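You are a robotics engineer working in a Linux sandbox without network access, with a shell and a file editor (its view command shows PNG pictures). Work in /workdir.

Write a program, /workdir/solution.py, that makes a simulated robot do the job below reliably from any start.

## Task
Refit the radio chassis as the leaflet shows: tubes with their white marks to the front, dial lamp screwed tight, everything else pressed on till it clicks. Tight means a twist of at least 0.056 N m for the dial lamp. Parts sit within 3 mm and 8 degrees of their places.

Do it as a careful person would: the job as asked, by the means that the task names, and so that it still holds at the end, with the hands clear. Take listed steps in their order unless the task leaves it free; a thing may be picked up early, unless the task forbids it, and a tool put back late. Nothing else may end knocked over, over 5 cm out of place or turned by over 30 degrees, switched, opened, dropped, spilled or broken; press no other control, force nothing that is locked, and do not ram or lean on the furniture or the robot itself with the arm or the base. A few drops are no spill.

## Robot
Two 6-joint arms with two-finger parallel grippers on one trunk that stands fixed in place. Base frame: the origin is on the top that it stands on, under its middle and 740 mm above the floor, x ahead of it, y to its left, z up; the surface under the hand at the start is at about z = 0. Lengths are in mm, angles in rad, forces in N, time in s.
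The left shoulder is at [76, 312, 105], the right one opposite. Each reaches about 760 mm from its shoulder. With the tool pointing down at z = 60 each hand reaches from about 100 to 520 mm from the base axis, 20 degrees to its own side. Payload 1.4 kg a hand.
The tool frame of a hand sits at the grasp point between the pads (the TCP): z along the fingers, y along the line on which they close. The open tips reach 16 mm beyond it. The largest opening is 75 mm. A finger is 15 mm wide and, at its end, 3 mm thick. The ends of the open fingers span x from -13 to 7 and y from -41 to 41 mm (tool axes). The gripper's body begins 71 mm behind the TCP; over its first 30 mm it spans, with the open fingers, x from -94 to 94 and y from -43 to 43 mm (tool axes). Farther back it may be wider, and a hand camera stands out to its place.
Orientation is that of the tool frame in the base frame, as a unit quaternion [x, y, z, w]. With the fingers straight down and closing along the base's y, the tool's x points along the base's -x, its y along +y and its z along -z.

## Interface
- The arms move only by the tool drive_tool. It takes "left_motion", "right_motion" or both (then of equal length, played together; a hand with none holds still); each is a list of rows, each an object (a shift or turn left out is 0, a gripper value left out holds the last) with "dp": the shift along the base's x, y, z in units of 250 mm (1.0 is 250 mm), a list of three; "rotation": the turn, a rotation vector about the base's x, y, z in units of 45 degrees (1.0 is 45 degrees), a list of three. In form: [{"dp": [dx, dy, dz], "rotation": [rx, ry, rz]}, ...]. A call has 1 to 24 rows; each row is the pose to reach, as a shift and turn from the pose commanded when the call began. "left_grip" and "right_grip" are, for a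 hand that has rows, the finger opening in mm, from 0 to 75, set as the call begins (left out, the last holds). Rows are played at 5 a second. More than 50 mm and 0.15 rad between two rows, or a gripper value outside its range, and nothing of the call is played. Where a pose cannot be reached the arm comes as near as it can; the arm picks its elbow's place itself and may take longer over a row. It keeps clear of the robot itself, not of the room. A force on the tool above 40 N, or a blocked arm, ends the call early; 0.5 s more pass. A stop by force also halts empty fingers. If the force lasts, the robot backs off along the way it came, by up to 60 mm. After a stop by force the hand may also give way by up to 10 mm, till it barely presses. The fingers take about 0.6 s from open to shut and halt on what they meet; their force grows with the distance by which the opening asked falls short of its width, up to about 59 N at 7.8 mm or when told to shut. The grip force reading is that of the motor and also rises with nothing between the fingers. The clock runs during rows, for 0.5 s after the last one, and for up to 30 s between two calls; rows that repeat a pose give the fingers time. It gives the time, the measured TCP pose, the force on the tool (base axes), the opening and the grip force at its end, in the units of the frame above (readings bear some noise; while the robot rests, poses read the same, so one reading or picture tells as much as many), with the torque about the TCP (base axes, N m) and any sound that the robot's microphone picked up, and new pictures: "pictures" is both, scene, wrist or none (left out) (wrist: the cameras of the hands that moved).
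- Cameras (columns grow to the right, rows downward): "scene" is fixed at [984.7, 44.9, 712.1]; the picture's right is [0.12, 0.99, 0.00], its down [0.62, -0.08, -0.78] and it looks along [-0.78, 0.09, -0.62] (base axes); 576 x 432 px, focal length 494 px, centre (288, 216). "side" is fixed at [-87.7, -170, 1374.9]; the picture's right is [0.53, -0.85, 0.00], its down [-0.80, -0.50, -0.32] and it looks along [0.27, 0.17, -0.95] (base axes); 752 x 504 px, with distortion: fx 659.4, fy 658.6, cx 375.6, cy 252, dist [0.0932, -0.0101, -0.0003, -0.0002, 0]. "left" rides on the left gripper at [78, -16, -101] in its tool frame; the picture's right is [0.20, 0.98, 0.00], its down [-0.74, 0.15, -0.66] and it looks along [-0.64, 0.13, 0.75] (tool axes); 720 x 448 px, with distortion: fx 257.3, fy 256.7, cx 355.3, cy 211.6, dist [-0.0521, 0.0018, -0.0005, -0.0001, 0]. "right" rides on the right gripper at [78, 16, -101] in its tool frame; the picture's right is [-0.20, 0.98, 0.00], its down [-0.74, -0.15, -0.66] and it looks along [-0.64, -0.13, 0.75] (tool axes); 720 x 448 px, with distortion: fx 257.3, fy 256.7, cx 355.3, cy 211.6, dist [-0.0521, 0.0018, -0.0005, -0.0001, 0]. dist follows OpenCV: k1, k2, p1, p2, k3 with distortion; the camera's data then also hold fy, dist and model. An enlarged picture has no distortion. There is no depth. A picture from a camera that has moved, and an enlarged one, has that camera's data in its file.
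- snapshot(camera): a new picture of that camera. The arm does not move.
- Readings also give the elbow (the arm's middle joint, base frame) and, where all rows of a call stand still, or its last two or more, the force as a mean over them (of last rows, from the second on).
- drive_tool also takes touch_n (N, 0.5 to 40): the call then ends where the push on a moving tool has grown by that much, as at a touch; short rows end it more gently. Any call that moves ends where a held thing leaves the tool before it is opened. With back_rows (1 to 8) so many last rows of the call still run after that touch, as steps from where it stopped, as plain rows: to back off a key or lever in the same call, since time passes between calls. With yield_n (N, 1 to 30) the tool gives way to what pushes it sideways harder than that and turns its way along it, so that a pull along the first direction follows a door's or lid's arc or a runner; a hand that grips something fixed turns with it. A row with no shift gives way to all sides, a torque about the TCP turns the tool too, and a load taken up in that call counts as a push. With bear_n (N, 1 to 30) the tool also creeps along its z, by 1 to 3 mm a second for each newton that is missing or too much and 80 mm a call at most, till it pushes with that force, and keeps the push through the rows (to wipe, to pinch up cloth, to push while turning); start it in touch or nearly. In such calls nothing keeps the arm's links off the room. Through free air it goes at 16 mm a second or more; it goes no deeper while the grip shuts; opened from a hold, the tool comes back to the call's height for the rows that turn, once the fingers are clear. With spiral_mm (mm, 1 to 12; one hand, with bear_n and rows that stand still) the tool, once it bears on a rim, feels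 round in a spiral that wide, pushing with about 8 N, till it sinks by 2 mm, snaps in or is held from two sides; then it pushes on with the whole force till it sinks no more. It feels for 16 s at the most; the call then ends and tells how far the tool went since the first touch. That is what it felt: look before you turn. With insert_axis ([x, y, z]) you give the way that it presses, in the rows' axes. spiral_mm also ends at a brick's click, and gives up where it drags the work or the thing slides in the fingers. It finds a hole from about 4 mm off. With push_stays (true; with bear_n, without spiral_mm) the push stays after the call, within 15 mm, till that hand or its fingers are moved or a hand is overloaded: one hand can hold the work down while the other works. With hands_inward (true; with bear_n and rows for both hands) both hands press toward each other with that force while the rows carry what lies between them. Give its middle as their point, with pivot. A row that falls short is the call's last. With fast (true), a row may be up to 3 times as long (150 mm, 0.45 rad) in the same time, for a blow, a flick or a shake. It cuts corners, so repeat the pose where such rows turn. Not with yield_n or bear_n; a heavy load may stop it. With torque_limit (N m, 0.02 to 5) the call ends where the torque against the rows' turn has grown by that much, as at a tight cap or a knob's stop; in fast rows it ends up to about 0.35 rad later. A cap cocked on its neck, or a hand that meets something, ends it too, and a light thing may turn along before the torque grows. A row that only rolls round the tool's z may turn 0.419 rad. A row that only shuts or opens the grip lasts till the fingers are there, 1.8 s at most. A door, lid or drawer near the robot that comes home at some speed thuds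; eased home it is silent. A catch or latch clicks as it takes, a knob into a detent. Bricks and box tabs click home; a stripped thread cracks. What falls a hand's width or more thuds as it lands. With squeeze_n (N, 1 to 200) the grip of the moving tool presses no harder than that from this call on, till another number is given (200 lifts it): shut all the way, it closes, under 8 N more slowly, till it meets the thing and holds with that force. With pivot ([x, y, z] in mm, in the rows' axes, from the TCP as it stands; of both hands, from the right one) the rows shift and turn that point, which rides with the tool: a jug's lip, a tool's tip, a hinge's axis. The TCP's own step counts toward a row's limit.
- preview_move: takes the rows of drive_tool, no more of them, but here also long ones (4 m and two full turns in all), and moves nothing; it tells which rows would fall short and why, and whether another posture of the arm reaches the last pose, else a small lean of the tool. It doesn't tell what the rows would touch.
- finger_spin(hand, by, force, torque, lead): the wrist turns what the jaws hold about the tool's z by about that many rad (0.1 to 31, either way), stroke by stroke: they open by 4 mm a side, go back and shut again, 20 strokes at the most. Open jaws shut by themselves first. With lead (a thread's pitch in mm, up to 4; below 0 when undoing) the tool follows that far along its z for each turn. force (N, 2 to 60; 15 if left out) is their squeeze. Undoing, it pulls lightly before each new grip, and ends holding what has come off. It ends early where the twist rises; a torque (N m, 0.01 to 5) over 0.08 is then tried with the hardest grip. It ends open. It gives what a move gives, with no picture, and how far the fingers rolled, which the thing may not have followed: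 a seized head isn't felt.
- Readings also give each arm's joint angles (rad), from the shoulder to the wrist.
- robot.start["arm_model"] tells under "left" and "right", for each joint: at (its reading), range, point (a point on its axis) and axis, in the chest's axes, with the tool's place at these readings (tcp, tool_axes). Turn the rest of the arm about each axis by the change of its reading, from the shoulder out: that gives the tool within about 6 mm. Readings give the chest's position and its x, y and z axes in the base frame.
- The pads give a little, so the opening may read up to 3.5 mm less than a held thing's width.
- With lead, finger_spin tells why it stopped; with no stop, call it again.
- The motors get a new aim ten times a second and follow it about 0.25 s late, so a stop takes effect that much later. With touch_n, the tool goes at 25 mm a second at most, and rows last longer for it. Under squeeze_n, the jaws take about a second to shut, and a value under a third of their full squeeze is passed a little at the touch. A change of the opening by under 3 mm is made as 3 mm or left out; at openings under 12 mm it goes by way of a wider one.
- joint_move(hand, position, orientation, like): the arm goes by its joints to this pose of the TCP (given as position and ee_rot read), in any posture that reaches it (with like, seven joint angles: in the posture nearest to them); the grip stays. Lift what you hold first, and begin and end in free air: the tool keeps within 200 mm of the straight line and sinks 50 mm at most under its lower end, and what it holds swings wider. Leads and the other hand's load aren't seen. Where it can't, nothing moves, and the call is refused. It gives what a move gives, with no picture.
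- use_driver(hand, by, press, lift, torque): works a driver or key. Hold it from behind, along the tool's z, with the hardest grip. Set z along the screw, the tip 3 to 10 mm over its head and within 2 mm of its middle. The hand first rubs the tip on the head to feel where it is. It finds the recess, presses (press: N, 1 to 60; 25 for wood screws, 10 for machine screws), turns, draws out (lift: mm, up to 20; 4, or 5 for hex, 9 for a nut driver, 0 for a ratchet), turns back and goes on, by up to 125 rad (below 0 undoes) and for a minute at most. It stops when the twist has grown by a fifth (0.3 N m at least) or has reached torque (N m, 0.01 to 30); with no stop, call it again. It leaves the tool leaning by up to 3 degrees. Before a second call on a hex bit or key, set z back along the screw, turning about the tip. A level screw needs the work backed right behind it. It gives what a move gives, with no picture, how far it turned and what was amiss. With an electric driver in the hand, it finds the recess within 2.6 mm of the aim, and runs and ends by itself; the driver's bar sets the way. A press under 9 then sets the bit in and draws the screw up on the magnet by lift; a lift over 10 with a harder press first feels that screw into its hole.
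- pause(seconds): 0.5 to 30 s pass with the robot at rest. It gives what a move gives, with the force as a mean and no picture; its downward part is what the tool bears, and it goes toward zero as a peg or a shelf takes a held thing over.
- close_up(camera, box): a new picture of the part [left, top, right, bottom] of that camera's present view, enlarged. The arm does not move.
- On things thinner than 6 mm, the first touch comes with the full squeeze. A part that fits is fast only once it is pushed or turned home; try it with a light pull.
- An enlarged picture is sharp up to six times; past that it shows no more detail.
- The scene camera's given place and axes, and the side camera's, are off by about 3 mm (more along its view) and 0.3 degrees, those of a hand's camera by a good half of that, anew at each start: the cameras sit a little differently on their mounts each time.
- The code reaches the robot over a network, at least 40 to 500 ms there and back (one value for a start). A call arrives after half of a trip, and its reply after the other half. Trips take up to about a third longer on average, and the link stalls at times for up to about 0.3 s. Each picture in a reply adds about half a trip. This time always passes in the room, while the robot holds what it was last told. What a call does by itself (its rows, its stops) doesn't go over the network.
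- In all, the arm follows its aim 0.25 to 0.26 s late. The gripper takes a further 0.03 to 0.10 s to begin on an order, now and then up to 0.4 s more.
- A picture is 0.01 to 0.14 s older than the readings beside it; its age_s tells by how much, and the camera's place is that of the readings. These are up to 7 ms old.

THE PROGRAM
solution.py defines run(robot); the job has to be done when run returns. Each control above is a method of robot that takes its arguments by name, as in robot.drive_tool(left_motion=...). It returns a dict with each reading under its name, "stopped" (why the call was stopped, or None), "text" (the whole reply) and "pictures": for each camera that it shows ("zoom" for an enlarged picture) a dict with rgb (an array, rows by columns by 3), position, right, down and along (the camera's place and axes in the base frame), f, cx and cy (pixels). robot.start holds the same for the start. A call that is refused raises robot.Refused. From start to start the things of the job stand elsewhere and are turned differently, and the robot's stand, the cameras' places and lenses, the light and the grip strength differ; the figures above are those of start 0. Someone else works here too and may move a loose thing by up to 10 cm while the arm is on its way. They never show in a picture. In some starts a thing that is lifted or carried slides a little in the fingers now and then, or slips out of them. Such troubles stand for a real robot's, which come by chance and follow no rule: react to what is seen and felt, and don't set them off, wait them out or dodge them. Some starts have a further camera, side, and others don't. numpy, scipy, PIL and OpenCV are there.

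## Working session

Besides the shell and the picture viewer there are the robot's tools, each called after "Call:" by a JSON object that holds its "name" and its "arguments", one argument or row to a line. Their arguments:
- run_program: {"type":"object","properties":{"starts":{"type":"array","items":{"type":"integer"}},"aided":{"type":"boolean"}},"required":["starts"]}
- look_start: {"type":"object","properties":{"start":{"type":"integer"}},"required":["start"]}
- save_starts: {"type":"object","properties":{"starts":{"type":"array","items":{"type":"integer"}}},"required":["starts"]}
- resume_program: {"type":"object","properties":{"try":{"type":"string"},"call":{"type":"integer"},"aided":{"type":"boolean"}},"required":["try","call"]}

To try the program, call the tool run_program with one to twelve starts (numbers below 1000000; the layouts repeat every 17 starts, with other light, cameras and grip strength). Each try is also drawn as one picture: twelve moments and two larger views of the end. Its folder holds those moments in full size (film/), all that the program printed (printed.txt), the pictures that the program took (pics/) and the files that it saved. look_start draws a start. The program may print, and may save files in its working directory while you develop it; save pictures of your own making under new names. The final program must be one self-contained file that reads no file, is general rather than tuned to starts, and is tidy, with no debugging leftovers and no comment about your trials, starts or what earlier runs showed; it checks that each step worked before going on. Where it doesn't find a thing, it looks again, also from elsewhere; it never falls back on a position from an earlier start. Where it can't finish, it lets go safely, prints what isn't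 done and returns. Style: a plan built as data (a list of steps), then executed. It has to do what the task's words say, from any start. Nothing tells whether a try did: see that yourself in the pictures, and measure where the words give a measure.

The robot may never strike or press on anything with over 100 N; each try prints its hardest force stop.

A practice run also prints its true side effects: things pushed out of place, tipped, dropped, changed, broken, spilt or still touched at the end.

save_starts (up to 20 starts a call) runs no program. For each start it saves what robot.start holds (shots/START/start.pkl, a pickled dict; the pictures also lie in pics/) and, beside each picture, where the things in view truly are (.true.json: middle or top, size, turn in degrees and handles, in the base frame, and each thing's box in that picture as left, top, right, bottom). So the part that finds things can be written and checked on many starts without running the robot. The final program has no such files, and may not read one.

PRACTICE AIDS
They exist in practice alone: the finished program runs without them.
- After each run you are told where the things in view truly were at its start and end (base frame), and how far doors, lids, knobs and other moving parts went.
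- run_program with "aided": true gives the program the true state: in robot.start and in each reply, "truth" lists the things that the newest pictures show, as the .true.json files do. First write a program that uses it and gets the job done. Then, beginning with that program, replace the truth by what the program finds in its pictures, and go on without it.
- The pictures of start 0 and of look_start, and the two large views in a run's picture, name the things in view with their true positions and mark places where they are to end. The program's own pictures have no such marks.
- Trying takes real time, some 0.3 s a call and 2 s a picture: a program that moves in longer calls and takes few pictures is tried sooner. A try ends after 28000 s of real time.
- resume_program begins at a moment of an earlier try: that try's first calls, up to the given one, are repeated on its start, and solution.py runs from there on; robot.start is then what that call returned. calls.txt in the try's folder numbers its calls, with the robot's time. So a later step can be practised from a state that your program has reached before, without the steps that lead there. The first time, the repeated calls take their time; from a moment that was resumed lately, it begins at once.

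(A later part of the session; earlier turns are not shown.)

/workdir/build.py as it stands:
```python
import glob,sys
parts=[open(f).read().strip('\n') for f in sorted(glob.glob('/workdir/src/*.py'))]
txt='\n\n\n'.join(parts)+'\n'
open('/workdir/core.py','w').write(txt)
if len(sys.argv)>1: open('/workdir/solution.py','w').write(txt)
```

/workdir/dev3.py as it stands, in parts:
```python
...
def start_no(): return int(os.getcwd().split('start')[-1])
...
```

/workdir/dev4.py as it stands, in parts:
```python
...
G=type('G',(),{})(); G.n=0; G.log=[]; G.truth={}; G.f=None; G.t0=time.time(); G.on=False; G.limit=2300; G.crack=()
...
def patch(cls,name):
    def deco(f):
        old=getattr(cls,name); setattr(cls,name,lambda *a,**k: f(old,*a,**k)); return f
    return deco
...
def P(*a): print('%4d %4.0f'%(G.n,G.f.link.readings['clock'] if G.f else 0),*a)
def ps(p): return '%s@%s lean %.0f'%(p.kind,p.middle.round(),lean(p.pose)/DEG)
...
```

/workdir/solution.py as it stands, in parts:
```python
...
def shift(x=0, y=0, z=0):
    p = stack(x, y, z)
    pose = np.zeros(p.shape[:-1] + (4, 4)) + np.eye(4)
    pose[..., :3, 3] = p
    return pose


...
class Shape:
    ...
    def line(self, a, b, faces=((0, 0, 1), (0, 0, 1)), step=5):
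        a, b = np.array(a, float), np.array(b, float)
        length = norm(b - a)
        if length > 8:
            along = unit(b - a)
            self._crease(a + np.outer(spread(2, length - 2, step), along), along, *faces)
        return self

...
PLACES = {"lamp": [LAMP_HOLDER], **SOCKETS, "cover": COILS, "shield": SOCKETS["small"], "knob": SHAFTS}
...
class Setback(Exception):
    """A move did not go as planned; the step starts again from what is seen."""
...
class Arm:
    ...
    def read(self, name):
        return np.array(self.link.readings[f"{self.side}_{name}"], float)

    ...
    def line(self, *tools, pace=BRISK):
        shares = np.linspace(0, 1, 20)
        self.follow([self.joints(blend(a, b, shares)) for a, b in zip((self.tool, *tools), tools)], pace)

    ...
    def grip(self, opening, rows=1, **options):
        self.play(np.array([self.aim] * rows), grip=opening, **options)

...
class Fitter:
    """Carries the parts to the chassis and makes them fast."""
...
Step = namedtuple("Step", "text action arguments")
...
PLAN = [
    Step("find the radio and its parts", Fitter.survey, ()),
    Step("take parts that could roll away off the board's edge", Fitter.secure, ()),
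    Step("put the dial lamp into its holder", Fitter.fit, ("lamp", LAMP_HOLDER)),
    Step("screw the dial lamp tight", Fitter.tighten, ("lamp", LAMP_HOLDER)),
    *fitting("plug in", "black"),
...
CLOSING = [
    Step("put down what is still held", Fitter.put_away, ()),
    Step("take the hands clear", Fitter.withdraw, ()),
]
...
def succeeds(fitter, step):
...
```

```bash
cd /workdir && cat dev4.py dropsol.py devsol.py fn.sh t76.py; ls runs | cut -c1-3 | uniq -c
```

```text
"logging wrapper around the real program"
from dev3 import entries,review,reworld,draw,crop,mont,start_no,describe,kind_of,truth_world,layout_truth,load_start,FakeRobot,flat_pose,mkworld
from core import *
import core,sys,os,time,pickle,traceback
cv2.setNumThreads(1)
np.set_printoptions(precision=1,suppress=True,linewidth=200)
G=type('G',(),{})(); G.n=0; G.log=[]; G.truth={}; G.f=None; G.t0=time.time(); G.on=False; G.limit=2300; G.crack=()
class DevStop(BaseException): pass
def patch(cls,name):
    def deco(f):
        old=getattr(cls,name); setattr(cls,name,lambda *a,**k: f(old,*a,**k)); return f
    return deco
def dd(a,b):
    d=difference(a,b); return '%s %s'%(d[:3].round(1),(d[3:]/DEG).round(1))
def tr(part):
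    T=[t for t in G.f.link.readings.get('truth',[]) if part.kind in t['name']]
    if not T: return 'T-'
    t=min(T,key=lambda t:norm(np.array(t['centre'])-part.middle))
    c=[x for x in G.f.link.readings['truth'] if 'chassis' in x['name']]
    if c: G.chassis=np.array(c[0]['centre'][:2])
    off=np.r_[getattr(G,'chassis',origin(G.f.world.chassis.pose)[:2])-origin(G.f.world.chassis.pose)[:2],0]
    return 'T%s z%.0f tilt %s yaw %s'%((np.array(t['centre'])-off-part.middle).round(),t['centre'][2],t['tilt'],t['yaw']+90)
def P(*a): print('%4d %4.0f'%(G.n,G.f.link.readings['clock'] if G.f else 0),*a)
def ps(p): return '%s@%s lean %.0f'%(p.kind,p.middle.round(),lean(p.pose)/DEG)
def install():
    @patch(Fitter,'__init__')
    def _(old,s,robot): old(s,robot); G.f=s
    @patch(Link,'call')
    def _(old,s,control,**k):
        if s.readings['clock']>G.limit: raise DevStop('dev time limit')
        r=old(s,control,**k); G.n+=1
        extra=[l for l in r['text'].split('\n') if l.strip() and not any(l.startswith(p) for p in('left_','right_','chest','clock','taken','3.0','left joints','right joints','stops so far'))]
        if extra: P('   [%s]'%control,' | '.join(extra)[:400])
        G.log.append(dict(n=G.n,control=control,args=k,state={x:v for x,v in r.items() if x not in('pictures','arm_model','text')}))
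        return r
    oldsucc=core.succeeds
    def succ(fitter,step):
        def action(*a):
            try: return step.action(*a)
            except Setback: raise
            except Exception: print('UNEXPECTED'); traceback.print_exc(file=sys.stdout); raise
        return oldsucc(fitter,step._replace(action=action))
    core.succeeds=succ
    @patch(Eyes,'place')
    def _(old,s,*a): G.fit=old(s,*a); return G.fit
    @patch(Eyes,'look')
    def _(old,s,arm):
        before=arm.tool; v=old(s,arm); w=s.world; v.n=G.n
        c=register([v],[w.chassis],[*w.bodies(),arm.robot],origin(v.pose),certainty(.3,.3,.3,.001,.001,.001),(1,.8))
        P('  look',arm.side[0],'q%.2f n%d ch q%.2f n%d'%(G.fit.quality,G.fit.count,c.quality,c.count),dd(before,arm.tool))
        pic=s.link.readings['pictures'][arm.side]
        e=dict(n=G.n,side=arm.side,pic={**pic,'rgb':cv2.imencode('.png',pic['rgb'])[1]},pose=v.pose,tool=arm.tool,opening=arm.opening,parts=[(p.kind,p.pose.copy()) for p in w.parts],fitted=[p.fitted for p in w.parts],load=w.parts.index(arm.load) if arm.load else None,q=arm.q,aim=arm.aim,chassis=w.chassis.pose,board=w.board.pose,leaflet=w.leaflet.pose,truth=s.link.readings.get('truth'),quality=G.fit.quality)
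        with open('views.pkl','ab') as f: pickle.dump(e,f)
        return v
    oldreg=core.register
    def reg(*a,**k): G.last=oldreg(*a,**k); return G.last
    core.register=reg
    @patch(Eyes,'refit')
    def _(old,s,part,*a):
        b=part.pose.copy(); r=old(s,part,*a); P('      fit',part.kind,'q%.2f n%d'%(G.last.quality,G.last.count),dd(b,part.pose),tr(part)); return r
    @patch(Eyes,'better_grasp')
    def _(old,s,arm,rival=None):
        g=arm.grasp; r=old(s,arm,rival)
        if r is not None: P('      SLID' if rival is not None else '      slid?',dd(inverse(g),inverse(r)),tr(arm.load))
        return r
    @patch(Eyes,'recalibrate')
    def _(old,s,views):
        b=s.world.board.pose; old(s,views); P('recal',dd(b,s.world.board.pose),'chassis in board',dd(np.eye(4),inverse(s.world.board.pose)@s.world.chassis.pose))
    @patch(Search,'find')
    def _(old,s,kind):
        n=len(s.world.parts); t=time.process_time(); r=old(s,kind)
        for p in s.world.parts[n:]: P('  found',ps(p),tr(p),'%.0fs'%(time.process_time()-t))
        if r: P('  MISSING',kind,r,'%.0fs'%(time.process_time()-t))
        return r
    @patch(Search,'judge')
    def _(old,s,*a): r=old(s,*a); G.scores.append(round(float(r[0]),2)); return r
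    G.scores=[]
    @patch(Search,'again')
    def _(old,s,part):
        b=part.pose; G.scores=[]; r=old(s,part); P('  again',r,G.scores,ps(part),'turned %.0f'%(np.arccos(min(1,b[:3,2]@part.pose[:3,2]))/DEG),tr(part)); return r
    @patch(Search,'confirms')
    def _(old,s,part):
        r=old(s,part)
        if not r or (G.last.count>=30 and G.last.quality<.5): P('  confirms',r,'q%.2f n%d'%(G.last.quality,G.last.count),ps(part),tr(part))
        return r
    oldmark=core.read_mark
    def mark(v,p,b): a,s=oldmark(v,p,b); P('  mark %.1f sure %.2f'%(wrap(heading(p.pose)+a)/DEG,s),tr(p)); return a,s
    core.read_mark=mark
    @patch(Fitter,'plan')
    def _(old,s,part,seat,due=True):
        t=time.process_time(); c=old(s,part,seat,due); P('  plan',ps(part),'insp' if part.inspected else '',describe(c,part) if c.goal is not None else 'RESCUE %s cost %.1f'%(c.arm and c.arm.side,c.cost),'%.1fs'%(time.process_time()-t)); return c
    for name in('fit','tighten','survey','recover','withdraw','put_away','take','deliver','secure','doubt'):
        if hasattr(Fitter,name):
            def w(old,s,*a,name=name): P(name.upper(),*[x for x in a if isinstance(x,(str,tuple)) and not isinstance(x,Carry)],'real %.0f cpu %.0f'%(time.time()-G.t0,time.process_time())); return old(s,*a)
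            patch(Fitter,name)(w)
    @patch(Fitter,'hover')
    def _(old,s,arm,goal,h,tol): G.goal=goal; old(s,arm,goal,h,tol); P('    hover',h,dd(goal,arm.load.pose),'miss %.1f'%G.miss,tr(arm.load))
    @patch(Arm,'align')
    def _(old,s,*a): G.miss=old(s,*a); return G.miss
    oldre=core.replan_carry
    def re(arms,world,carry):
        c=oldre(arms,world,carry)
        if carry.goal is None or np.abs(c.goal-carry.goal).max()>1e-6: P('    replanned',origin(c.goal).round(),'lean %.0f'%(lean(c.goal)/DEG),c.final)
        return c
    core.replan_carry=re
    @patch(Arm,'press')
    def _(old,s,tool,force):
        r=old(s,tool,force); P('    press',force,dd(G.goal,s.load.pose),'F',s.read('ft_force'),'w',s.opening,tr(s.load)); return r
    @patch(Fitter,'stroke')
    def _(old,s,part,*a):
        G.stroke=(part,*a); r=old(s,part,*a); P('    stroke',' '.join('%.2f'%x for x in r),tr(part)); return r
    @patch(Arm,'grip')
    def _(old,s,o,*a,**k):
        r=old(s,o,*a,**k); P('    grip',round(o),'->',s.opening,k.get('squeeze_n','')); return r
def dropping(robot):
    "dev scenario: a few fits, each with one drop"
    rg=np.random.default_rng(start_no()); f=Fitter(robot); todo=G.drops[start_no()]; G.pending=None
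    @patch(Fitter,'has_slid')
    def _(old,s,arm):
        if G.pending and s.carry.final:
            mode,G.pending=G.pending,None
            if mode:
                a=rg.uniform(0,6.28); T=shift(mode*np.cos(a),mode*np.sin(a),15 if mode>1 else 0)@arm.tool
                try: s.arms.travel(arm,arm.solve(T)[0])
                except Setback: pass
            P('DROP',mode,ps(arm.load)); arm.grip(arm.opening+8,rows=5); arm.grip(0,rows=3)
            if arm.empty: raise Setback('dropped')
        return old(s,arm)
    core.succeeds(f,PLAN[0]); core.ATTEMPTS=4; res=[]
    for kind,i,mode in todo:
        G.pending=mode; ok=core.succeeds(f,Step('%s %s'%(kind,mode),Fitter.fit,(kind,PLACES[kind][i]))); res.append('%s/%s:%s'%(kind,mode,ok)); P('RESULT',res[-1])
        if not ok: core.succeeds(f,CLOSING[0])
    print(*res)
def logged(f=None):
    def run(robot):
        out=sys.stdout; sys.stdout=open('log.txt','w',buffering=1); install()
        try: (f or core.run)(robot)
        except (Exception,DevStop): traceback.print_exc(file=sys.stdout)
        finally:
            pickle.dump(G.log,open('log.pkl','wb')); print('real %.0f cpu %.0f'%(time.time()-G.t0,time.process_time())); sys.stdout=out
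            L=open('log.txt').read().split('\n'); print(sum('Setback in' in l for l in L),'setbacks |',L[-3][:150],'|',L[-2])
    return run
import sys,os; os.environ['OMP_NUM_THREADS']=os.environ['OPENBLAS_NUM_THREADS']='1'; sys.path.insert(0,'/workdir')
from dev4 import *
G.drops={18:[('black',0,60),('cover',0,1),('knob',0,50)],
19:[('small',0,70),('shield',0,60),('knob',1,1)],
23:[('large',0,80),('knob',2,60),('cover',1,70)],
26:[('lamp',0,50),('cover',1,50),('black',1,1)],
31:[('lamp',0,1),('small',1,1),('shield',1,1)],
37:[('knob',0,90),('black',1,90),('shield',0,90)],
38:[('cover',0,40),('small',1,45),('knob',1,40)],
46:[('lamp',0,90),('large',0,1),('black',0,40)]}
G.limit=1300
run=logged(dropping)
import sys,os; os.environ['OMP_NUM_THREADS']=os.environ['OPENBLAS_NUM_THREADS']='1'; sys.path.insert(0,'/workdir')
from dev4 import *
run=logged()
f () 
{ 
    grep -vE "^ *[0-9]+ +[0-9]+ +(look)" runs/${B:-025}_start$1/log.txt | awk -v a=$2 -v b=$3 '/^ *[0-9]+ +[0-9]+ /{n=$1} n>=a && n<=b' | grep -vE "${4:-zzzz}" | cut -c1-${5:-170}
}
"summary of a batch: big errors at hover, repeated attempts, odd texts"
import sys,glob,re,numpy as np
for run in sorted(glob.glob('runs/%s_*'%sys.argv[1])):
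    L=open(run+'/log.txt').read().split('\n'); out=[]; kind=None; n=0
    for l in L:
        m=re.search(r'fit (\w+) q',l)
        if m: kind=m.group(1)
        if 'DELIVER' in l: n=0
        if ' hover ' in l:
            m=re.search(r'T\[(.*?)\]',l)
            if m:
                d=np.array(m.group(1).split(),float)
                if np.abs(d).max()>2.5: out.append('%s:%s%s'%(l.split()[0],kind,d.astype(int).tolist()))
        if re.search(r' press (6|2) ',l):
            n+=1
            if n>1: out.append('%s:RETRY%d-%s'%(l.split()[0],n,kind))
        if 'Setback in' in l: out.append('<%s>'%l.split("': ")[1][:60])
        if 'leant' in l or 'SLID' in l or 'DOUBT' in l or 'Traceback' in l or 'pop' in l or 'crack' in l or 'thud' in l: out.append('{%s}'%' '.join(l.split()[:8]))
    t=[l.split()[1] for l in L if re.match(r' *\d+ +\d+ ',l)][-1]
    print(run[5:],'t',t,'carries',sum('TAKE' in l for l in L),L[-3][:40],'|',' '.join(out)[:int(sys.argv[2]) if len(sys.argv)>2 else 500])
      1 002
      1 004
      1 005
      1 006
      2 007
      1 008
      1 009
      1 010
      2 011
     12 012
      4 013
      2 014
      4 015
      4 016
      6 017
     12 018
      2 019
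      7 020
     12 021
     11 022
      1 023
      1 024
      8 025
     12 026
     11 027
```

```bash
cd /workdir && grep -n "Setback in" runs/02[1-6]*/log.txt runs/018*/log.txt runs/020*/log.txt 2>/dev/null | grep -v "runs/025" | cut -c1-210; cat runs/027*/printed.txt | cut -c1-200
```

```text
runs/021_start45/log.txt:83:Setback in 'put the dial lamp into its holder': no hand can get at the dial lamp.
runs/021_start45/log.txt:92:Setback in 'put the dial lamp into its holder': no hand can get at the dial lamp.
runs/021_start45/log.txt:101:Setback in 'put the dial lamp into its holder': no hand can get at the dial lamp.
runs/021_start45/log.txt:110:Setback in 'put the dial lamp into its holder': no hand can get at the dial lamp.
runs/021_start45/log.txt:119:Setback in 'put the dial lamp into its holder': no hand can get at the dial lamp.
runs/021_start45/log.txt:128:Setback in 'put the dial lamp into its holder': no hand can get at the dial lamp.
runs/021_start47/log.txt:381:Setback in 'press on coil cover 1 of 2': stopped in row 22 (right hand): the held thing left the tool; the commanded pose is now the measured one.
runs/021_start47/log.txt:429:Setback in 'press on coil cover 2 of 2': the coil cover is not where it was.
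runs/021_start48/log.txt:629:Setback in 'press on tube shield 2 of 2': the tube shield did not go home.
runs/021_start50/log.txt:139:Setback in 'screw the dial lamp tight': the dial lamp does not get tight.
runs/021_start50/log.txt:333:Setback in 'press on coil cover 1 of 2': the coil cover is not where it was.
runs/021_start50/log.txt:347:Setback in 'press on coil cover 1 of 2': a pose was out of reach.
runs/021_start50/log.txt:462:Setback in 'press on coil cover 2 of 2': a pose was out of reach.
runs/021_start50/log.txt:473:Setback in 'press on coil cover 2 of 2': a pose was out of reach.
runs/021_start50/log.txt:496:Setback in 'press on coil cover 2 of 2': the coil cover is not where it was.
runs/022_start51/log.txt:161:Setback in 'screw the dial lamp tight': stopped in row 16 (left hand): the held thing left the tool; the commanded pose is now the measured one.
runs/022_start51/log.txt:759:Setback in 'press on knob 3 of 3': a pose was out of reach.
runs/022_start61/log.txt:85:Setback in 'put the dial lamp into its holder': the fingers did not close on the dial lamp.
runs/022_start62/log.txt:185:Setback in 'screw the dial lamp tight': stopped in row 8 (left hand): the held thing left the tool; the commanded pose is now the measured one.
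runs/022_start62/log.txt:261:Setback in 'screw the dial lamp tight': stopped in row 14 (left hand): the held thing left the tool; the commanded pose is now the measured one.
runs/022_start62/log.txt:508:Setback in 'press on coil cover 1 of 2': the coil cover did not go home.
runs/022_start62/log.txt:550:Setback in 'press on coil cover 1 of 2': the coil cover did not go home.
runs/022_start62/log.txt:592:Setback in 'press on coil cover 1 of 2': the coil cover did not go home.
runs/022_start62/log.txt:634:Setback in 'press on coil cover 1 of 2': the coil cover did not go home.
runs/022_start62/log.txt:676:Setback in 'press on coil cover 1 of 2': the coil cover did not go home.
runs/022_start62/log.txt:718:Setback in 'press on coil cover 1 of 2': the coil cover did not go home.
runs/022_start62/log.txt:760:Setback in 'press on coil cover 1 of 2': the coil cover did not go home.
runs/022_start62/log.txt:802:Setback in 'press on coil cover 1 of 2': the coil cover did not go home.
runs/022_start62/log.txt:844:Setback in 'press on coil cover 1 of 2': the coil cover did not go home.
runs/022_start62/log.txt:890:Setback in 'press on coil cover 1 of 2': there is no free path.
runs/022_start63/log.txt:687:Setback in 'press on knob 2 of 3': there is no free path.
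runs/022_start65/log.txt:434:Setback in 'press on coil cover 2 of 2': stopped in row 6 (right hand): the held thing left the tool; the commanded pose is now the measured one.
runs/022_start79/log.txt:85:Setback in 'put the dial lamp into its holder': no hand can get at the dial lamp.
runs/022_start79/log.txt:387:Setback in 'press on coil cover 1 of 2': stopped in row 9 (right hand): the held thing left the tool; the commanded pose is now the measured one.
runs/026_start121/log.txt:664:Setback in 'press on knob 3 of 3': the knob is not where it was.
runs/026_start123/log.txt:67:Setback in 'take parts that could roll away off the board's edge': the coil cover is not where it was.
runs/026_start123/log.txt:332:Setback in 'press on coil cover 1 of 2': the coil cover is not where it was.
runs/026_start123/log.txt:660:Setback in 'press on knob 3 of 3': there is no free path.
runs/026_start126/log.txt:325:Setback in 'press on coil cover 1 of 2': the coil cover is not where it was.
runs/026_start133/log.txt:65:Setback in 'put the dial lamp into its holder': the dial lamp is not where it was.
runs/026_start135/log.txt:286:Setback in 'press on coil cover 1 of 2': stopped in row 6 (right hand): the held thing left the tool; the commanded pose is now the measured one.
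runs/018_start100/log.txt:430:Setback in 'press on tube shield 1 of 2': joint_move was refused: it found no way there; nothing moved.
runs/018_start100/log.txt:434:Setback in 'press on tube shield 1 of 2': a pose was out of reach.
runs/018_start100/log.txt:438:Setback in 'press on tube shield 1 of 2': a pose was out of reach.
runs/018_start100/log.txt:442:Setback in 'press on tube shield 1 of 2': a pose was out of reach.
runs/018_start100/log.txt:446:Setback in 'press on tube shield 1 of 2': a pose was out of reach.
runs/018_start100/log.txt:450:Setback in 'press on tube shield 1 of 2': a pose was out of reach.
runs/018_start21/log.txt:548:Setback in 'press on knob 2 of 3': there is no free path.
runs/018_start21/log.txt:587:Setback in 'press on knob 3 of 3': a pose was out of reach.
runs/018_start25/log.txt:159:Setback in 'screw the dial lamp tight': the lamp did not get tight.
runs/018_start25/log.txt:194:Setback in 'screw the dial lamp tight': the dial lamp is not where it was.
runs/018_start27/log.txt:111:Setback in 'put the dial lamp into its holder': a pose was out of reach.
runs/018_start27/log.txt:376:Setback in 'press on coil cover 1 of 2': a pose was out of reach.
runs/018_start27/log.txt:380:Setback in 'press on coil cover 1 of 2': a pose was out of reach.
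runs/018_start27/log.txt:384:Setback in 'press on coil cover 1 of 2': a pose was out of reach.
runs/018_start27/log.txt:390:Setback in 'press on coil cover 1 of 2': joint_move was refused: it found no way there; nothing moved.
runs/018_start27/log.txt:392:Setback in 'press on coil cover 1 of 2': joint_move was refused: it found no way there; nothing moved.
runs/018_start27/log.txt:394:Setback in 'press on coil cover 1 of 2': joint_move was refused: it found no way there; nothing moved.
runs/018_start27/log.txt:396:Setback in 'put down what is held and take the hands clear': joint_move was refused: it found no way there; nothing moved.
runs/018_start27/log.txt:398:Setback in 'put down what is held and take the hands clear': joint_move was refused: it found no way there; nothing moved.
runs/018_start27/log.txt:400:Setback in 'put down what is held and take the hands clear': joint_move was refused: it found no way there; nothing moved.
runs/018_start27/log.txt:402:Setback in 'put down what is held and take the hands clear': joint_move was refused: it found no way there; nothing moved.
runs/018_start27/log.txt:404:Setback in 'put down what is held and take the hands clear': joint_move was refused: it found no way there; nothing moved.
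runs/018_start27/log.txt:406:Setback in 'put down what is held and take the hands clear': joint_move was refused: it found no way there; nothing moved.
runs/018_start28/log.txt:87:Setback in 'put the dial lamp into its holder': no hand can get at the dial lamp.
runs/018_start28/log.txt:121:Setback in 'put the dial lamp into its holder': a pose was out of reach.
runs/018_start28/log.txt:131:Setback in 'put the dial lamp into its holder': a pose was out of reach.
runs/018_start28/log.txt:141:Setback in 'put the dial lamp into its holder': a pose was out of reach.
runs/018_start28/log.txt:151:Setback in 'put the dial lamp into its holder': a pose was out of reach.
runs/018_start28/log.txt:161:Setback in 'put the dial lamp into its holder': a pose was out of reach.
runs/018_start29/log.txt:15:Setback in 'find the radio and its parts': stopped in row 18 (left hand): the arm was blocked; the commanded pose is now the measured one.
runs/018_start30/log.txt:390:Setback in 'press on coil cover 1 of 2': a pose was out of reach.
runs/018_start30/log.txt:394:Setback in 'press on coil cover 1 of 2': a pose was out of reach.
runs/018_start30/log.txt:400:Setback in 'press on coil cover 1 of 2': joint_move was refused: it found no way there; nothing moved.
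runs/018_start30/log.txt:402:Setback in 'press on coil cover 1 of 2': joint_move was refused: it found no way there; nothing moved.
runs/018_start30/log.txt:404:Setback in 'press on coil cover 1 of 2': joint_move was refused: it found no way there; nothing moved.
runs/018_start30/log.txt:406:Setback in 'press on coil cover 1 of 2': joint_move was refused: it found no way there; nothing moved.
runs/018_start30/log.txt:408:Setback in 'put down what is held and take the hands clear': joint_move was refused: it found no way there; nothing moved.
runs/018_start30/log.txt:410:Setback in 'put down what is held and take the hands clear': joint_move was refused: it found no way there; nothing moved.
runs/018_start30/log.txt:412:Setback in 'put down what is held and take the hands clear': joint_move was refused: it found no way there; nothing moved.
runs/018_start30/log.txt:414:Setback in 'put down what is held and take the hands clear': joint_move was refused: it found no way there; nothing moved.
runs/018_start30/log.txt:416:Setback in 'put down what is held and take the hands clear': joint_move was refused: it found no way there; nothing moved.
runs/018_start30/log.txt:418:Setback in 'put down what is held and take the hands clear': joint_move was refused: it found no way there; nothing moved.
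runs/018_start33/log.txt:583:Setback in 'press on knob 3 of 3': a pose was out of reach.
runs/018_start33/log.txt:593:Setback in 'press on knob 3 of 3': a pose was out of reach.
runs/018_start33/log.txt:599:Setback in 'press on knob 3 of 3': a pose was out of reach.
runs/018_start33/log.txt:609:Setback in 'press on knob 3 of 3': a pose was out of reach.
runs/018_start33/log.txt:619:Setback in 'press on knob 3 of 3': a pose was out of reach.
runs/018_start33/log.txt:629:Setback in 'press on knob 3 of 3': a pose was out of reach.
runs/018_start41/log.txt:590:Setback in 'press on knob 3 of 3': a pose was out of reach.
runs/018_start41/log.txt:594:Setback in 'press on knob 3 of 3': a pose was out of reach.
runs/018_start41/log.txt:604:Setback in 'press on knob 3 of 3': a pose was out of reach.
Setback in 'press on knob 3 of 3': a pose was out of reach.
The radio is refitted.
The radio is refitted.
The radio is refitted.
Setback in 'press on knob 3 of 3': there is no free path.
Setback in 'press on knob 3 of 3': there is no free path.
The radio is refitted.
The radio is refitted.
The radio is refitted.
The radio is refitted.
Setback in 'take parts that could roll away off the board's edge': stopped in row 6 (right hand): the held thing left the tool; the commanded pose is now the measured one.
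Setback in 'put the dial lamp into its holder': the dial lamp is not where it was.
The radio is refitted.
The radio is refitted.
Setback in 'press on knob 2 of 3': there is no free path.
The radio is refitted.
The radio is refitted.
```

```bash
cd /workdir && python3 - <<'E'
s=open('dev4.py').read()
new='''def dropping_at_lift(robot):
    "dev scenario: a few fits, each with one drop at the lift or early on the way"
    rg=np.random.default_rng(start_no()); f=Fitter(robot); todo=G.drops[start_no()]; G.pending=None
    @patch(Arm,'rise')
    def _(old,arm,height):
        if G.pending and arm.load:
            (up,side),G.pending=G.pending,None
            old(arm,up)
            if side:
                a=rg.uniform(0,6.28); arm.line(shift(side*np.cos(a),side*np.sin(a),0)@arm.tool)
            P('DROP',up,side,ps(arm.load)); arm.grip(arm.opening+6,rows=5); arm.grip(0,rows=3)
            if arm.empty: raise Setback('dropped')
            return
        return old(arm,height)
    core.succeeds(f,PLAN[0]); core.ATTEMPTS=5; res=[]
    for kind,i,*mode in todo:
        G.pending=mode; ok=core.succeeds(f,Step('%s %s'%(kind,mode),Fitter.fit,(kind,PLACES[kind][i]))); res.append('%s/%s:%s'%(kind,mode,ok)); P('RESULT',res[-1])
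        if not ok: core.succeeds(f,CLOSING[0])
    print(*res)
def logged('''
s=s.replace('def logged(',new,1); open('dev4.py','w').write(s)
open('dropsol2.py','w').write('''import sys,os; os.environ['OMP_NUM_THREADS']=os.environ['OPENBLAS_NUM_THREADS']='1'; sys.path.insert(0,'/workdir')
from dev4 import *
G.drops={137:[('black',0,25,0),('small',0,30,8),('knob',0,30,0)],
138:[('lamp',0,25,0),('black',1,30,12),('shield',0,40,0)],
139:[('small',1,25,0),('large',0,30,10),('knob',1,40,10)],
140:[('lamp',0,35,10),('small',0,45,25),('cover',0,40,10)],
141:[('large',0,25,0),('black',0,45,25),('knob',2,20,0)],
142:[('black',0,12,0),('small',1,30,15),('shield',1,20,0)],
143:[('lamp',0,30,25),('large',0,45,25),('cover',1,15,0)],
146:[('lamp',0,30,0),('black',1,30,6),('small',0,12,0)]}
G.limit=1400
run=logged(dropping_at_lift)
''')
E
python3 build.py && cp dropsol2.py solution.py
```

```text
(no output)
```

Call:
{"name": "run_program", "arguments": {
  "starts": [137,138,139,140,141,142,143,146],
  "aided": true
}}

```text
start 137: the program ran to its end; ended at 283 s after 108 calls; force stops 0; side effects: rd glass1 is still touched; picture: runs/028_start137/film.png
truly, at the start (base frame, mm): radio chassis middle [359.0, 127.0, 57.0], turned -89.0 degrees; large glass tube middle [418.0, 498.0, 67.0], turned -89.0 degrees; small glass tube middle [419.0, 433.0, 53.0], turned -69.0 degrees; small glass tube middle [420.0, 368.0, 53.0], turned -104.0 degrees; black metal tube middle [343.0, 497.0, 44.0], turned -114.0 degrees; black metal tube middle [344.0, 432.0, 44.0], turned -79.0 degrees; silver tube shield middle [474.0, -249.0, 28.0], turned 48.0 degrees; silver tube shield middle [350.0, -279.0, 29.0], turned 51.0 degrees; copper coil cover middle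 [229.0, 16.0, 27.0], turned -76.0 degrees; copper coil cover middle [339.0, -117.0, 27.0], turned 103.0 degrees; cream knob middle [432.0, -181.0, 19.0], turned 109.0 degrees; cream knob middle [263.0, -214.0, 19.0], turned 42.0 degrees; cream knob middle [122.0, -188.0, 10.0], turned 159.0 degrees; dial lamp middle [269.0, 406.0, 33.0], turned -89.0 degrees; brown felt board middle [347.0, 127.0, 13.0], turned -89.0 degrees; radio leaflet middle [608.0, 92.0, 133.0], turned -88.0 degrees
truly, at the end (base frame, mm): radio chassis middle [359.0, 127.0, 57.0], turned -89.0 degrees; large glass tube middle [418.0, 498.0, 67.0], turned -89.0 degrees; small glass tube middle [419.0, 433.0, 53.0], turned -69.0 degrees; small glass tube middle [352.0, 1.0, 134.0], turned -84.0 degrees; black metal tube middle [343.0, 497.0, 44.0], turned -114.0 degrees; black metal tube middle [334.0, 267.0, 82.0], turned -89.0 degrees; silver tube shield middle [474.0, -249.0, 28.0], turned 48.0 degrees; silver tube shield middle [351.0, -278.0, 29.0], turned 50.0 degrees; copper coil cover middle [229.0, 16.0, 27.0], turned -76.0 degrees; copper coil cover middle [339.0, -117.0, 27.0], turned 103.0 degrees; cream knob middle [432.0, -181.0, 19.0], turned 109.0 degrees; cream knob middle [263.0, -214.0, 19.0], turned 42.0 degrees; cream knob middle [122.0, -188.0, 10.0], turned 159.0 degrees; dial lamp middle [269.0, 406.0, 33.0], turned -89.0 degrees; brown felt board middle [347.0, 127.0, 13.0], turned -89.0 degrees; radio leaflet middle [608.0, 92.0, 133.0], turned -88.0 degrees
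20 setbacks | black/[25, 0]:True small/[30, 8]:False knob/[30, 0]:False | real 699 cpu 127

start 138: the program ran to its end; ended at 437 s after 239 calls; force stops 0; side effects: none; picture: runs/028_start138/film.png
truly, at the start (base frame, mm): radio chassis middle [367.0, 138.0, 57.0], turned -91.0 degrees; large glass tube middle [439.0, 506.0, 67.0], turned -91.0 degrees; small glass tube middle [437.0, 441.0, 53.0], turned -71.0 degrees; small glass tube middle [436.0, 376.0, 53.0], turned -106.0 degrees; black metal tube middle [364.0, 508.0, 44.0], turned -116.0 degrees; black metal tube middle [362.0, 443.0, 44.0], turned -81.0 degrees; silver tube shield middle [375.0, -220.0, 29.0], turned 108.0 degrees; silver tube shield middle [450.0, -273.0, 28.0], turned 150.0 degrees; copper coil cover middle [425.0, -94.0, 27.0], turned 126.0 degrees; copper coil cover middle [225.0, -81.0, 27.0], turned 69.0 degrees; cream knob middle [273.0, -274.0, 19.0], turned 101.0 degrees; cream knob middle [170.0, -181.0, 10.0], turned 56.0 degrees; cream knob middle [237.0, -208.0, 19.0], turned 177.0 degrees; dial lamp middle [287.0, 420.0, 33.0], turned -91.0 degrees; brown felt board middle [355.0, 138.0, 13.0], turned -91.0 degrees; radio leaflet middle [618.0, 159.0, 133.0], turned -93.0 degrees
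truly, at the end (base frame, mm): radio chassis middle [367.0, 138.0, 57.0], turned -91.0 degrees; large glass tube middle [441.0, 507.0, 67.0], turned -92.0 degrees; small glass tube middle [437.0, 441.0, 53.0], turned -71.0 degrees; small glass tube middle [436.0, 376.0, 53.0], turned -106.0 degrees; black metal tube middle [391.0, 480.0, 38.0], turned -109.0 degrees; black metal tube middle [421.0, 39.0, 82.0], turned -92.0 degrees; silver tube shield middle [355.0, 13.0, 94.0], turned 33.0 degrees; silver tube shield middle [451.0, -274.0, 29.0], turned 153.0 degrees; copper coil cover middle [425.0, -94.0, 27.0], turned 126.0 degrees; copper coil cover middle [225.0, -81.0, 27.0], turned 69.0 degrees; cream knob middle [273.0, -274.0, 19.0], turned 101.0 degrees; cream knob middle [170.0, -181.0, 10.0], turned 56.0 degrees; cream knob middle [237.0, -208.0, 19.0], turned 177.0 degrees; dial lamp middle [357.0, 223.0, 80.0], turned -92.0 degrees; brown felt board middle [355.0, 138.0, 13.0], turned -91.0 degrees; radio leaflet middle [618.0, 159.0, 133.0], turned -93.0 degrees
4 setbacks | lamp/[25, 0]:True black/[30, 12]:True shield/[40, 0]:True | real 762 cpu 104

start 139: the program ran to its end; ended at 1409 s after 409 calls; force stops 0; side effects: none; picture: runs/028_start139/film.png
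truly, at the start (base frame, mm): radio chassis middle [352.0, 130.0, 57.0], turned -90.0 degrees; large glass tube middle [415.0, 500.0, 67.0], turned -90.0 degrees; small glass tube middle [415.0, 435.0, 53.0], turned -70.0 degrees; small glass tube middle [415.0, 370.0, 53.0], turned -105.0 degrees; black metal tube middle [340.0, 500.0, 44.0], turned -115.0 degrees; black metal tube middle [340.0, 435.0, 44.0], turned -80.0 degrees; silver tube shield middle [346.0, -98.0, 29.0], turned -1.0 degrees; silver tube shield middle [598.0, -127.0, 20.0], turned -177.0 degrees; copper coil cover middle [398.0, -268.0, 27.0], turned -45.0 degrees; copper coil cover middle [296.0, -213.0, 27.0], turned -39.0 degrees; cream knob middle [200.0, -98.0, 16.0], turned -153.0 degrees; cream knob middle [259.0, -278.0, 19.0], turned 46.0 degrees; cream knob middle [215.0, -200.0, 19.0], turned -133.0 degrees; dial lamp middle [265.0, 410.0, 33.0], turned -90.0 degrees; brown felt board middle [340.0, 130.0, 13.0], turned -90.0 degrees
truly, at the end (base frame, mm): radio chassis middle [352.0, 130.0, 57.0], turned -90.0 degrees; large glass tube middle [473.0, 498.0, 29.0], turned -94.0 degrees; small glass tube middle [415.0, 435.0, 53.0], turned -70.0 degrees; small glass tube middle [410.0, 142.0, 91.0], turned -90.0 degrees; black metal tube middle [340.0, 500.0, 44.0], turned -115.0 degrees; black metal tube middle [340.0, 435.0, 44.0], turned -80.0 degrees; silver tube shield middle [383.0, -99.0, 29.0], turned -2.0 degrees; silver tube shield middle [598.0, -127.0, 20.0], turned -177.0 degrees; copper coil cover middle [419.0, -263.0, 27.0], turned 15.0 degrees; copper coil cover middle [298.0, -211.0, 27.0], turned 42.0 degrees; cream knob middle [200.0, -98.0, 16.0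], turned -153.0 degrees; cream knob middle [259.0, -278.0, 19.0], turned 46.0 degrees; cream knob middle [215.0, -200.0, 19.0], turned -133.0 degrees; dial lamp middle [265.0, 410.0, 33.0], turned -90.0 degrees; brown felt board middle [340.0, 130.0, 13.0], turned -90.0 degrees
4 setbacks | dev4.DevStop: dev time limit | real 2302 cpu 710

start 140: the program ran to its end; ended at 566 s after 267 calls; force stops 0; side effects: none; picture: runs/028_start140/film.png
truly, at the start (base frame, mm): radio chassis middle [302.0, 130.0, 57.0], turned -90.0 degrees; large glass tube middle [365.0, 500.0, 67.0], turned -90.0 degrees; small glass tube middle [365.0, 435.0, 53.0], turned -70.0 degrees; small glass tube middle [365.0, 370.0, 53.0], turned -105.0 degrees; black metal tube middle [290.0, 500.0, 44.0], turned -115.0 degrees; black metal tube middle [290.0, 435.0, 44.0], turned -80.0 degrees; silver tube shield middle [428.0, -83.0, 27.0], turned 50.0 degrees; silver tube shield middle [346.0, -270.0, 29.0], turned -16.0 degrees; copper coil cover middle [421.0, -224.0, 27.0], turned 135.0 degrees; copper coil cover middle [358.0, -95.0, 27.0], turned 39.0 degrees; cream knob middle [190.0, -120.0, 19.0], turned 160.0 degrees; cream knob middle [186.0, -253.0, 19.0], turned 86.0 degrees; cream knob middle [78.0, -150.0, 10.0], turned 4.0 degrees; dial lamp middle [215.0, 410.0, 33.0], turned -90.0 degrees; brown felt board middle [290.0, 130.0, 13.0], turned -90.0 degrees
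truly, at the end (base frame, mm): radio chassis middle [302.0, 130.0, 57.0], turned -90.0 degrees; large glass tube middle [365.0, 500.0, 67.0], turned -90.0 degrees; small glass tube middle [295.0, 5.0, 91.0], turned -90.0 degrees; small glass tube middle [466.0, 372.0, 16.0], turned -6.0 degrees; black metal tube middle [290.0, 500.0, 44.0], turned -115.0 degrees; black metal tube middle [290.0, 435.0, 44.0], turned -80.0 degrees; silver tube shield middle [428.0, -83.0, 27.0], turned 50.0 degrees; silver tube shield middle [343.0, -268.0, 28.0], turned -4.0 degrees; copper coil cover middle [360.0, 86.0, 80.0], turned -45.0 degrees; copper coil cover middle [358.0, -95.0, 27.0], turned 39.0 degrees; cream knob middle [190.0, -120.0, 19.0], turned 160.0 degrees; cream knob middle [186.0, -253.0, 19.0], turned 86.0 degrees; cream knob middle [78.0, -150.0, 10.0], turned 4.0 degrees; dial lamp middle [290.0, 215.0, 80.0], turned -121.0 degrees; brown felt board middle [290.0, 130.0, 13.0], turned -90.0 degrees; radio leaflet middle [574.0, 178.0, 133.0], turned -91.0 degrees
4 setbacks | lamp/[35, 10]:True small/[45, 25]:True cover/[40, 10]:True | real 930 cpu 137

start 141: the program ran to its end; ended at 655 s after 288 calls; force stops 0; side effects: none; picture: runs/028_start141/film.png
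truly, at the start (base frame, mm): radio chassis middle [354.0, 40.0, 57.0], turned -93.0 degrees; large glass tube middle [436.0, 407.0, 67.0], turned -93.0 degrees; small glass tube middle [433.0, 342.0, 53.0], turned -73.0 degrees; small glass tube middle [429.0, 277.0, 53.0], turned -108.0 degrees; black metal tube middle [361.0, 410.0, 44.0], turned -118.0 degrees; black metal tube middle [358.0, 346.0, 44.0], turned -83.0 degrees; silver tube shield middle [443.0, -264.0, 29.0], turned -167.0 degrees; silver tube shield middle [438.0, -348.0, 28.0], turned -115.0 degrees; copper coil cover middle [331.0, -340.0, 27.0], turned -164.0 degrees; copper coil cover middle [336.0, -208.0, 27.0], turned 143.0 degrees; cream knob middle [231.0, -178.0, 19.0], turned -126.0 degrees; cream knob middle [217.0, -257.0, 19.0], turned -159.0 degrees; cream knob middle [205.0, -380.0, 17.0], turned 153.0 degrees; dial lamp middle [282.0, 324.0, 33.0], turned -93.0 degrees; brown felt board middle [342.0, 41.0, 13.0], turned -93.0 degrees; radio leaflet middle [621.0, 7.0, 133.0], turned -92.0 degrees
truly, at the end (base frame, mm): radio chassis middle [354.0, 40.0, 57.0], turned -93.0 degrees; large glass tube middle [415.0, 109.0, 105.0], turned -93.0 degrees; small glass tube middle [433.0, 342.0, 53.0], turned -73.0 degrees; small glass tube middle [429.0, 277.0, 53.0], turned -108.0 degrees; black metal tube middle [359.0, 388.0, 55.0], turned -118.0 degrees; black metal tube middle [337.0, 181.0, 82.0], turned -93.0 degrees; silver tube shield middle [443.0, -264.0, 29.0], turned -167.0 degrees; silver tube shield middle [438.0, -348.0, 28.0], turned -115.0 degrees; copper coil cover middle [331.0, -340.0, 27.0], turned -164.0 degrees; copper coil cover middle [336.0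, -208.0, 27.0], turned 143.0 degrees; cream knob middle [231.0, -177.0, 19.0], turned -126.0 degrees; cream knob middle [280.0, -31.0, 75.0], turned -131.0 degrees; cream knob middle [205.0, -380.0, 16.0], turned 154.0 degrees; dial lamp middle [282.0, 324.0, 33.0], turned -93.0 degrees; brown felt board middle [342.0, 41.0, 13.0], turned -93.0 degrees; radio leaflet middle [621.0, 7.0, 133.0], turned -92.0 degrees
3 setbacks | large/[25, 0]:True black/[45, 25]:True knob/[20, 0]:True | real 1152 cpu 121

start 142: the program ran to its end; ended at 515 s after 317 calls; force stops 0; side effects: none; picture: runs/028_start142/film.png
truly, at the start (base frame, mm): radio chassis middle [364.0, 84.0, 57.0], turned -89.0 degrees; large glass tube middle [421.0, 455.0, 67.0], turned -89.0 degrees; small glass tube middle [422.0, 390.0, 53.0], turned -69.0 degrees; small glass tube middle [423.0, 325.0, 53.0], turned -104.0 degrees; black metal tube middle [346.0, 453.0, 44.0], turned -114.0 degrees; black metal tube middle [347.0, 388.0, 44.0], turned -79.0 degrees; silver tube shield middle [239.0, -43.0, 28.0], turned 18.0 degrees; silver tube shield middle [354.0, -245.0, 29.0], turned -126.0 degrees; copper coil cover middle [500.0, -207.0, 24.0], turned 54.0 degrees; copper coil cover middle [285.0, -186.0, 27.0], turned -151.0 degrees; cream knob middle [403.0, -292.0, 19.0], turned 131.0 degrees; cream knob middle [234.0, -291.0, 19.0], turned -146.0 degrees; cream knob middle [239.0, -197.0, 19.0], turned 105.0 degrees; dial lamp middle [272.0, 362.0, 33.0], turned -89.0 degrees; brown felt board middle [352.0, 84.0, 13.0], turned -89.0 degrees; radio leaflet middle [615.0, 103.0, 133.0], turned -91.0 degrees
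truly, at the end (base frame, mm): radio chassis middle [364.0, 84.0, 57.0], turned -89.0 degrees; large glass tube middle [421.0, 455.0, 67.0], turned -89.0 degrees; small glass tube middle [422.0, 390.0, 53.0], turned -69.0 degrees; small glass tube middle [421.0, 97.0, 91.0], turned -89.0 degrees; black metal tube middle [337.0, 223.0, 82.0], turned -89.0 degrees; black metal tube middle [347.0, 388.0, 44.0], turned -79.0 degrees; silver tube shield middle [247.0, -42.0, 28.0], turned 8.0 degrees; silver tube shield middle [422.0, 97.0, 94.0], turned -45.0 degrees; copper coil cover middle [501.0, -207.0, 24.0], turned 53.0 degrees; copper coil cover middle [286.0, -186.0, 27.0], turned -151.0 degrees; cream knob middle [403.0, -292.0, 19.0], turned 131.0 degrees; cream knob middle [234.0, -291.0, 19.0], turned -146.0 degrees; cream knob middle [239.0, -197.0, 19.0], turned 105.0 degrees; dial lamp middle [272.0, 362.0, 33.0], turned -89.0 degrees; brown felt board middle [352.0, 83.0, 13.0], turned -89.0 degrees; radio leaflet middle [615.0, 103.0, 133.0], turned -91.0 degrees
2 setbacks | black/[12, 0]:True small/[30, 15]:True shield/[20, 0]:True | real 1071 cpu 78

start 143: the program ran to its end; ended at 1400 s after 352 calls; force stops 0; side effects: rd can1 on the floor; picture: runs/028_start143/film.png
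truly, at the start (base frame, mm): radio chassis middle [355.0, 34.0, 57.0], turned -91.0 degrees; large glass tube middle [424.0, 402.0, 67.0], turned -91.0 degrees; small glass tube middle [423.0, 337.0, 53.0], turned -71.0 degrees; small glass tube middle [422.0, 272.0, 53.0], turned -106.0 degrees; black metal tube middle [349.0, 404.0, 44.0], turned -116.0 degrees; black metal tube middle [348.0, 339.0, 44.0], turned -81.0 degrees; silver tube shield middle [386.0, -379.0, 28.0], turned 2.0 degrees; silver tube shield middle [453.0, -299.0, 29.0], turned 50.0 degrees; copper coil cover middle [345.0, -209.0, 27.0], turned 113.0 degrees; copper coil cover middle [203.0, -396.0, 24.0], turned -138.0 degrees; cream knob middle [349.0, -307.0, 19.0], turned 101.0 degrees; cream knob middle [199.0, -263.0, 16.0], turned -11.0 degrees; cream knob middle [261.0, -330.0, 19.0], turned -91.0 degrees; dial lamp middle [273.0, 315.0, 33.0], turned -91.0 degrees; brown felt board middle [343.0, 34.0, 13.0], turned -91.0 degrees; radio leaflet middle [620.0, -21.0, 133.0], turned -91.0 degrees
truly, at the end (base frame, mm): radio chassis middle [355.0, 34.0, 57.0], turned -91.0 degrees; large glass tube middle [425.0, 503.0, 21.0], turned 26.0 degrees; small glass tube middle [423.0, 337.0, 53.0], turned -71.0 degrees; small glass tube middle [422.0, 272.0, 53.0], turned -106.0 degrees; black metal tube middle [349.0, 404.0, 44.0], turned -116.0 degrees; black metal tube middle [348.0, 339.0, 44.0], turned -81.0 degrees; silver tube shield middle [386.0, -379.0, 28.0], turned 2.0 degrees; silver tube shield middle [453.0, -299.0, 29.0], turned 50.0 degrees; copper coil cover middle [345.0, -209.0, 27.0], turned 113.0 degrees; copper coil cover middle [341.0, -600.0, -722.0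], turned 5.0 degrees; cream knob middle [349.0, -307.0, 19.0], turned 101.0 degrees; cream knob middle [199.0, -263.0, 16.0], turned -11.0 degrees; cream knob middle [261.0, -330.0, 19.0], turned -91.0 degrees; dial lamp middle [105.0, 277.0, 8.0], turned 166.0 degrees; brown felt board middle [343.0, 34.0, 13.0], turned -91.0 degrees
6 setbacks | dev4.DevStop: dev time limit | real 2111 cpu 715

start 146: the program ran to its end; ended at 423 s after 223 calls; force stops 0; side effects: none; picture: runs/028_start146/film.png
truly, at the start (base frame, mm): radio chassis middle [357.0, 154.0, 57.0], turned -89.0 degrees; large glass tube middle [421.0, 519.0, 67.0], turned -90.0 degrees; small glass tube middle [421.0, 454.0, 53.0], turned -70.0 degrees; small glass tube middle [421.0, 389.0, 53.0], turned -105.0 degrees; black metal tube middle [346.0, 519.0, 44.0], turned -115.0 degrees; black metal tube middle [346.0, 454.0, 44.0], turned -80.0 degrees; silver tube shield middle [473.0, -249.0, 28.0], turned -108.0 degrees; silver tube shield middle [278.0, -96.0, 29.0], turned -56.0 degrees; copper coil cover middle [214.0, -66.0, 27.0], turned -107.0 degrees; copper coil cover middle [368.0, -220.0, 27.0], turned 119.0 degrees; cream knob middle [203.0, 209.0, 15.0], turned 124.0 degrees; cream knob middle [135.0, -209.0, 10.0], turned 26.0 degrees; cream knob middle [243.0, -215.0, 19.0], turned -19.0 degrees; dial lamp middle [302.0, 436.0, 17.0], turned -158.0 degrees; brown felt board middle [345.0, 149.0, 13.0], turned -90.0 degrees; radio leaflet middle [611.0, 93.0, 133.0], turned -89.0 degrees
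truly, at the end (base frame, mm): radio chassis middle [357.0, 154.0, 57.0], turned -89.0 degrees; large glass tube middle [421.0, 519.0, 67.0], turned -90.0 degrees; small glass tube middle [421.0, 454.0, 53.0], turned -70.0 degrees; small glass tube middle [349.0, 29.0, 92.0], turned -90.0 degrees; black metal tube middle [346.0, 519.0, 44.0], turned -115.0 degrees; black metal tube middle [416.0, 57.0, 82.0], turned -89.0 degrees; silver tube shield middle [473.0, -249.0, 28.0], turned -108.0 degrees; silver tube shield middle [278.0, -96.0, 29.0], turned -56.0 degrees; copper coil cover middle [214.0, -66.0, 27.0], turned -107.0 degrees; copper coil cover middle [369.0, -220.0, 27.0], turned 119.0 degrees; cream knob middle [203.0, 209.0, 15.0], turned 125.0 degrees; cream knob middle [135.0, -209.0, 10.0], turned 26.0 degrees; cream knob middle [243.0, -215.0, 19.0], turned -19.0 degrees; dial lamp middle [344.0, 239.0, 80.0], turned 166.0 degrees; brown felt board middle [345.0, 149.0, 13.0], turned -90.0 degrees; radio leaflet middle [611.0, 93.0, 133.0], turned -89.0 degrees
1 setbacks | lamp/[30, 0]:True black/[30, 6]:True small/[12, 0]:True | real 744 cpu 71
```

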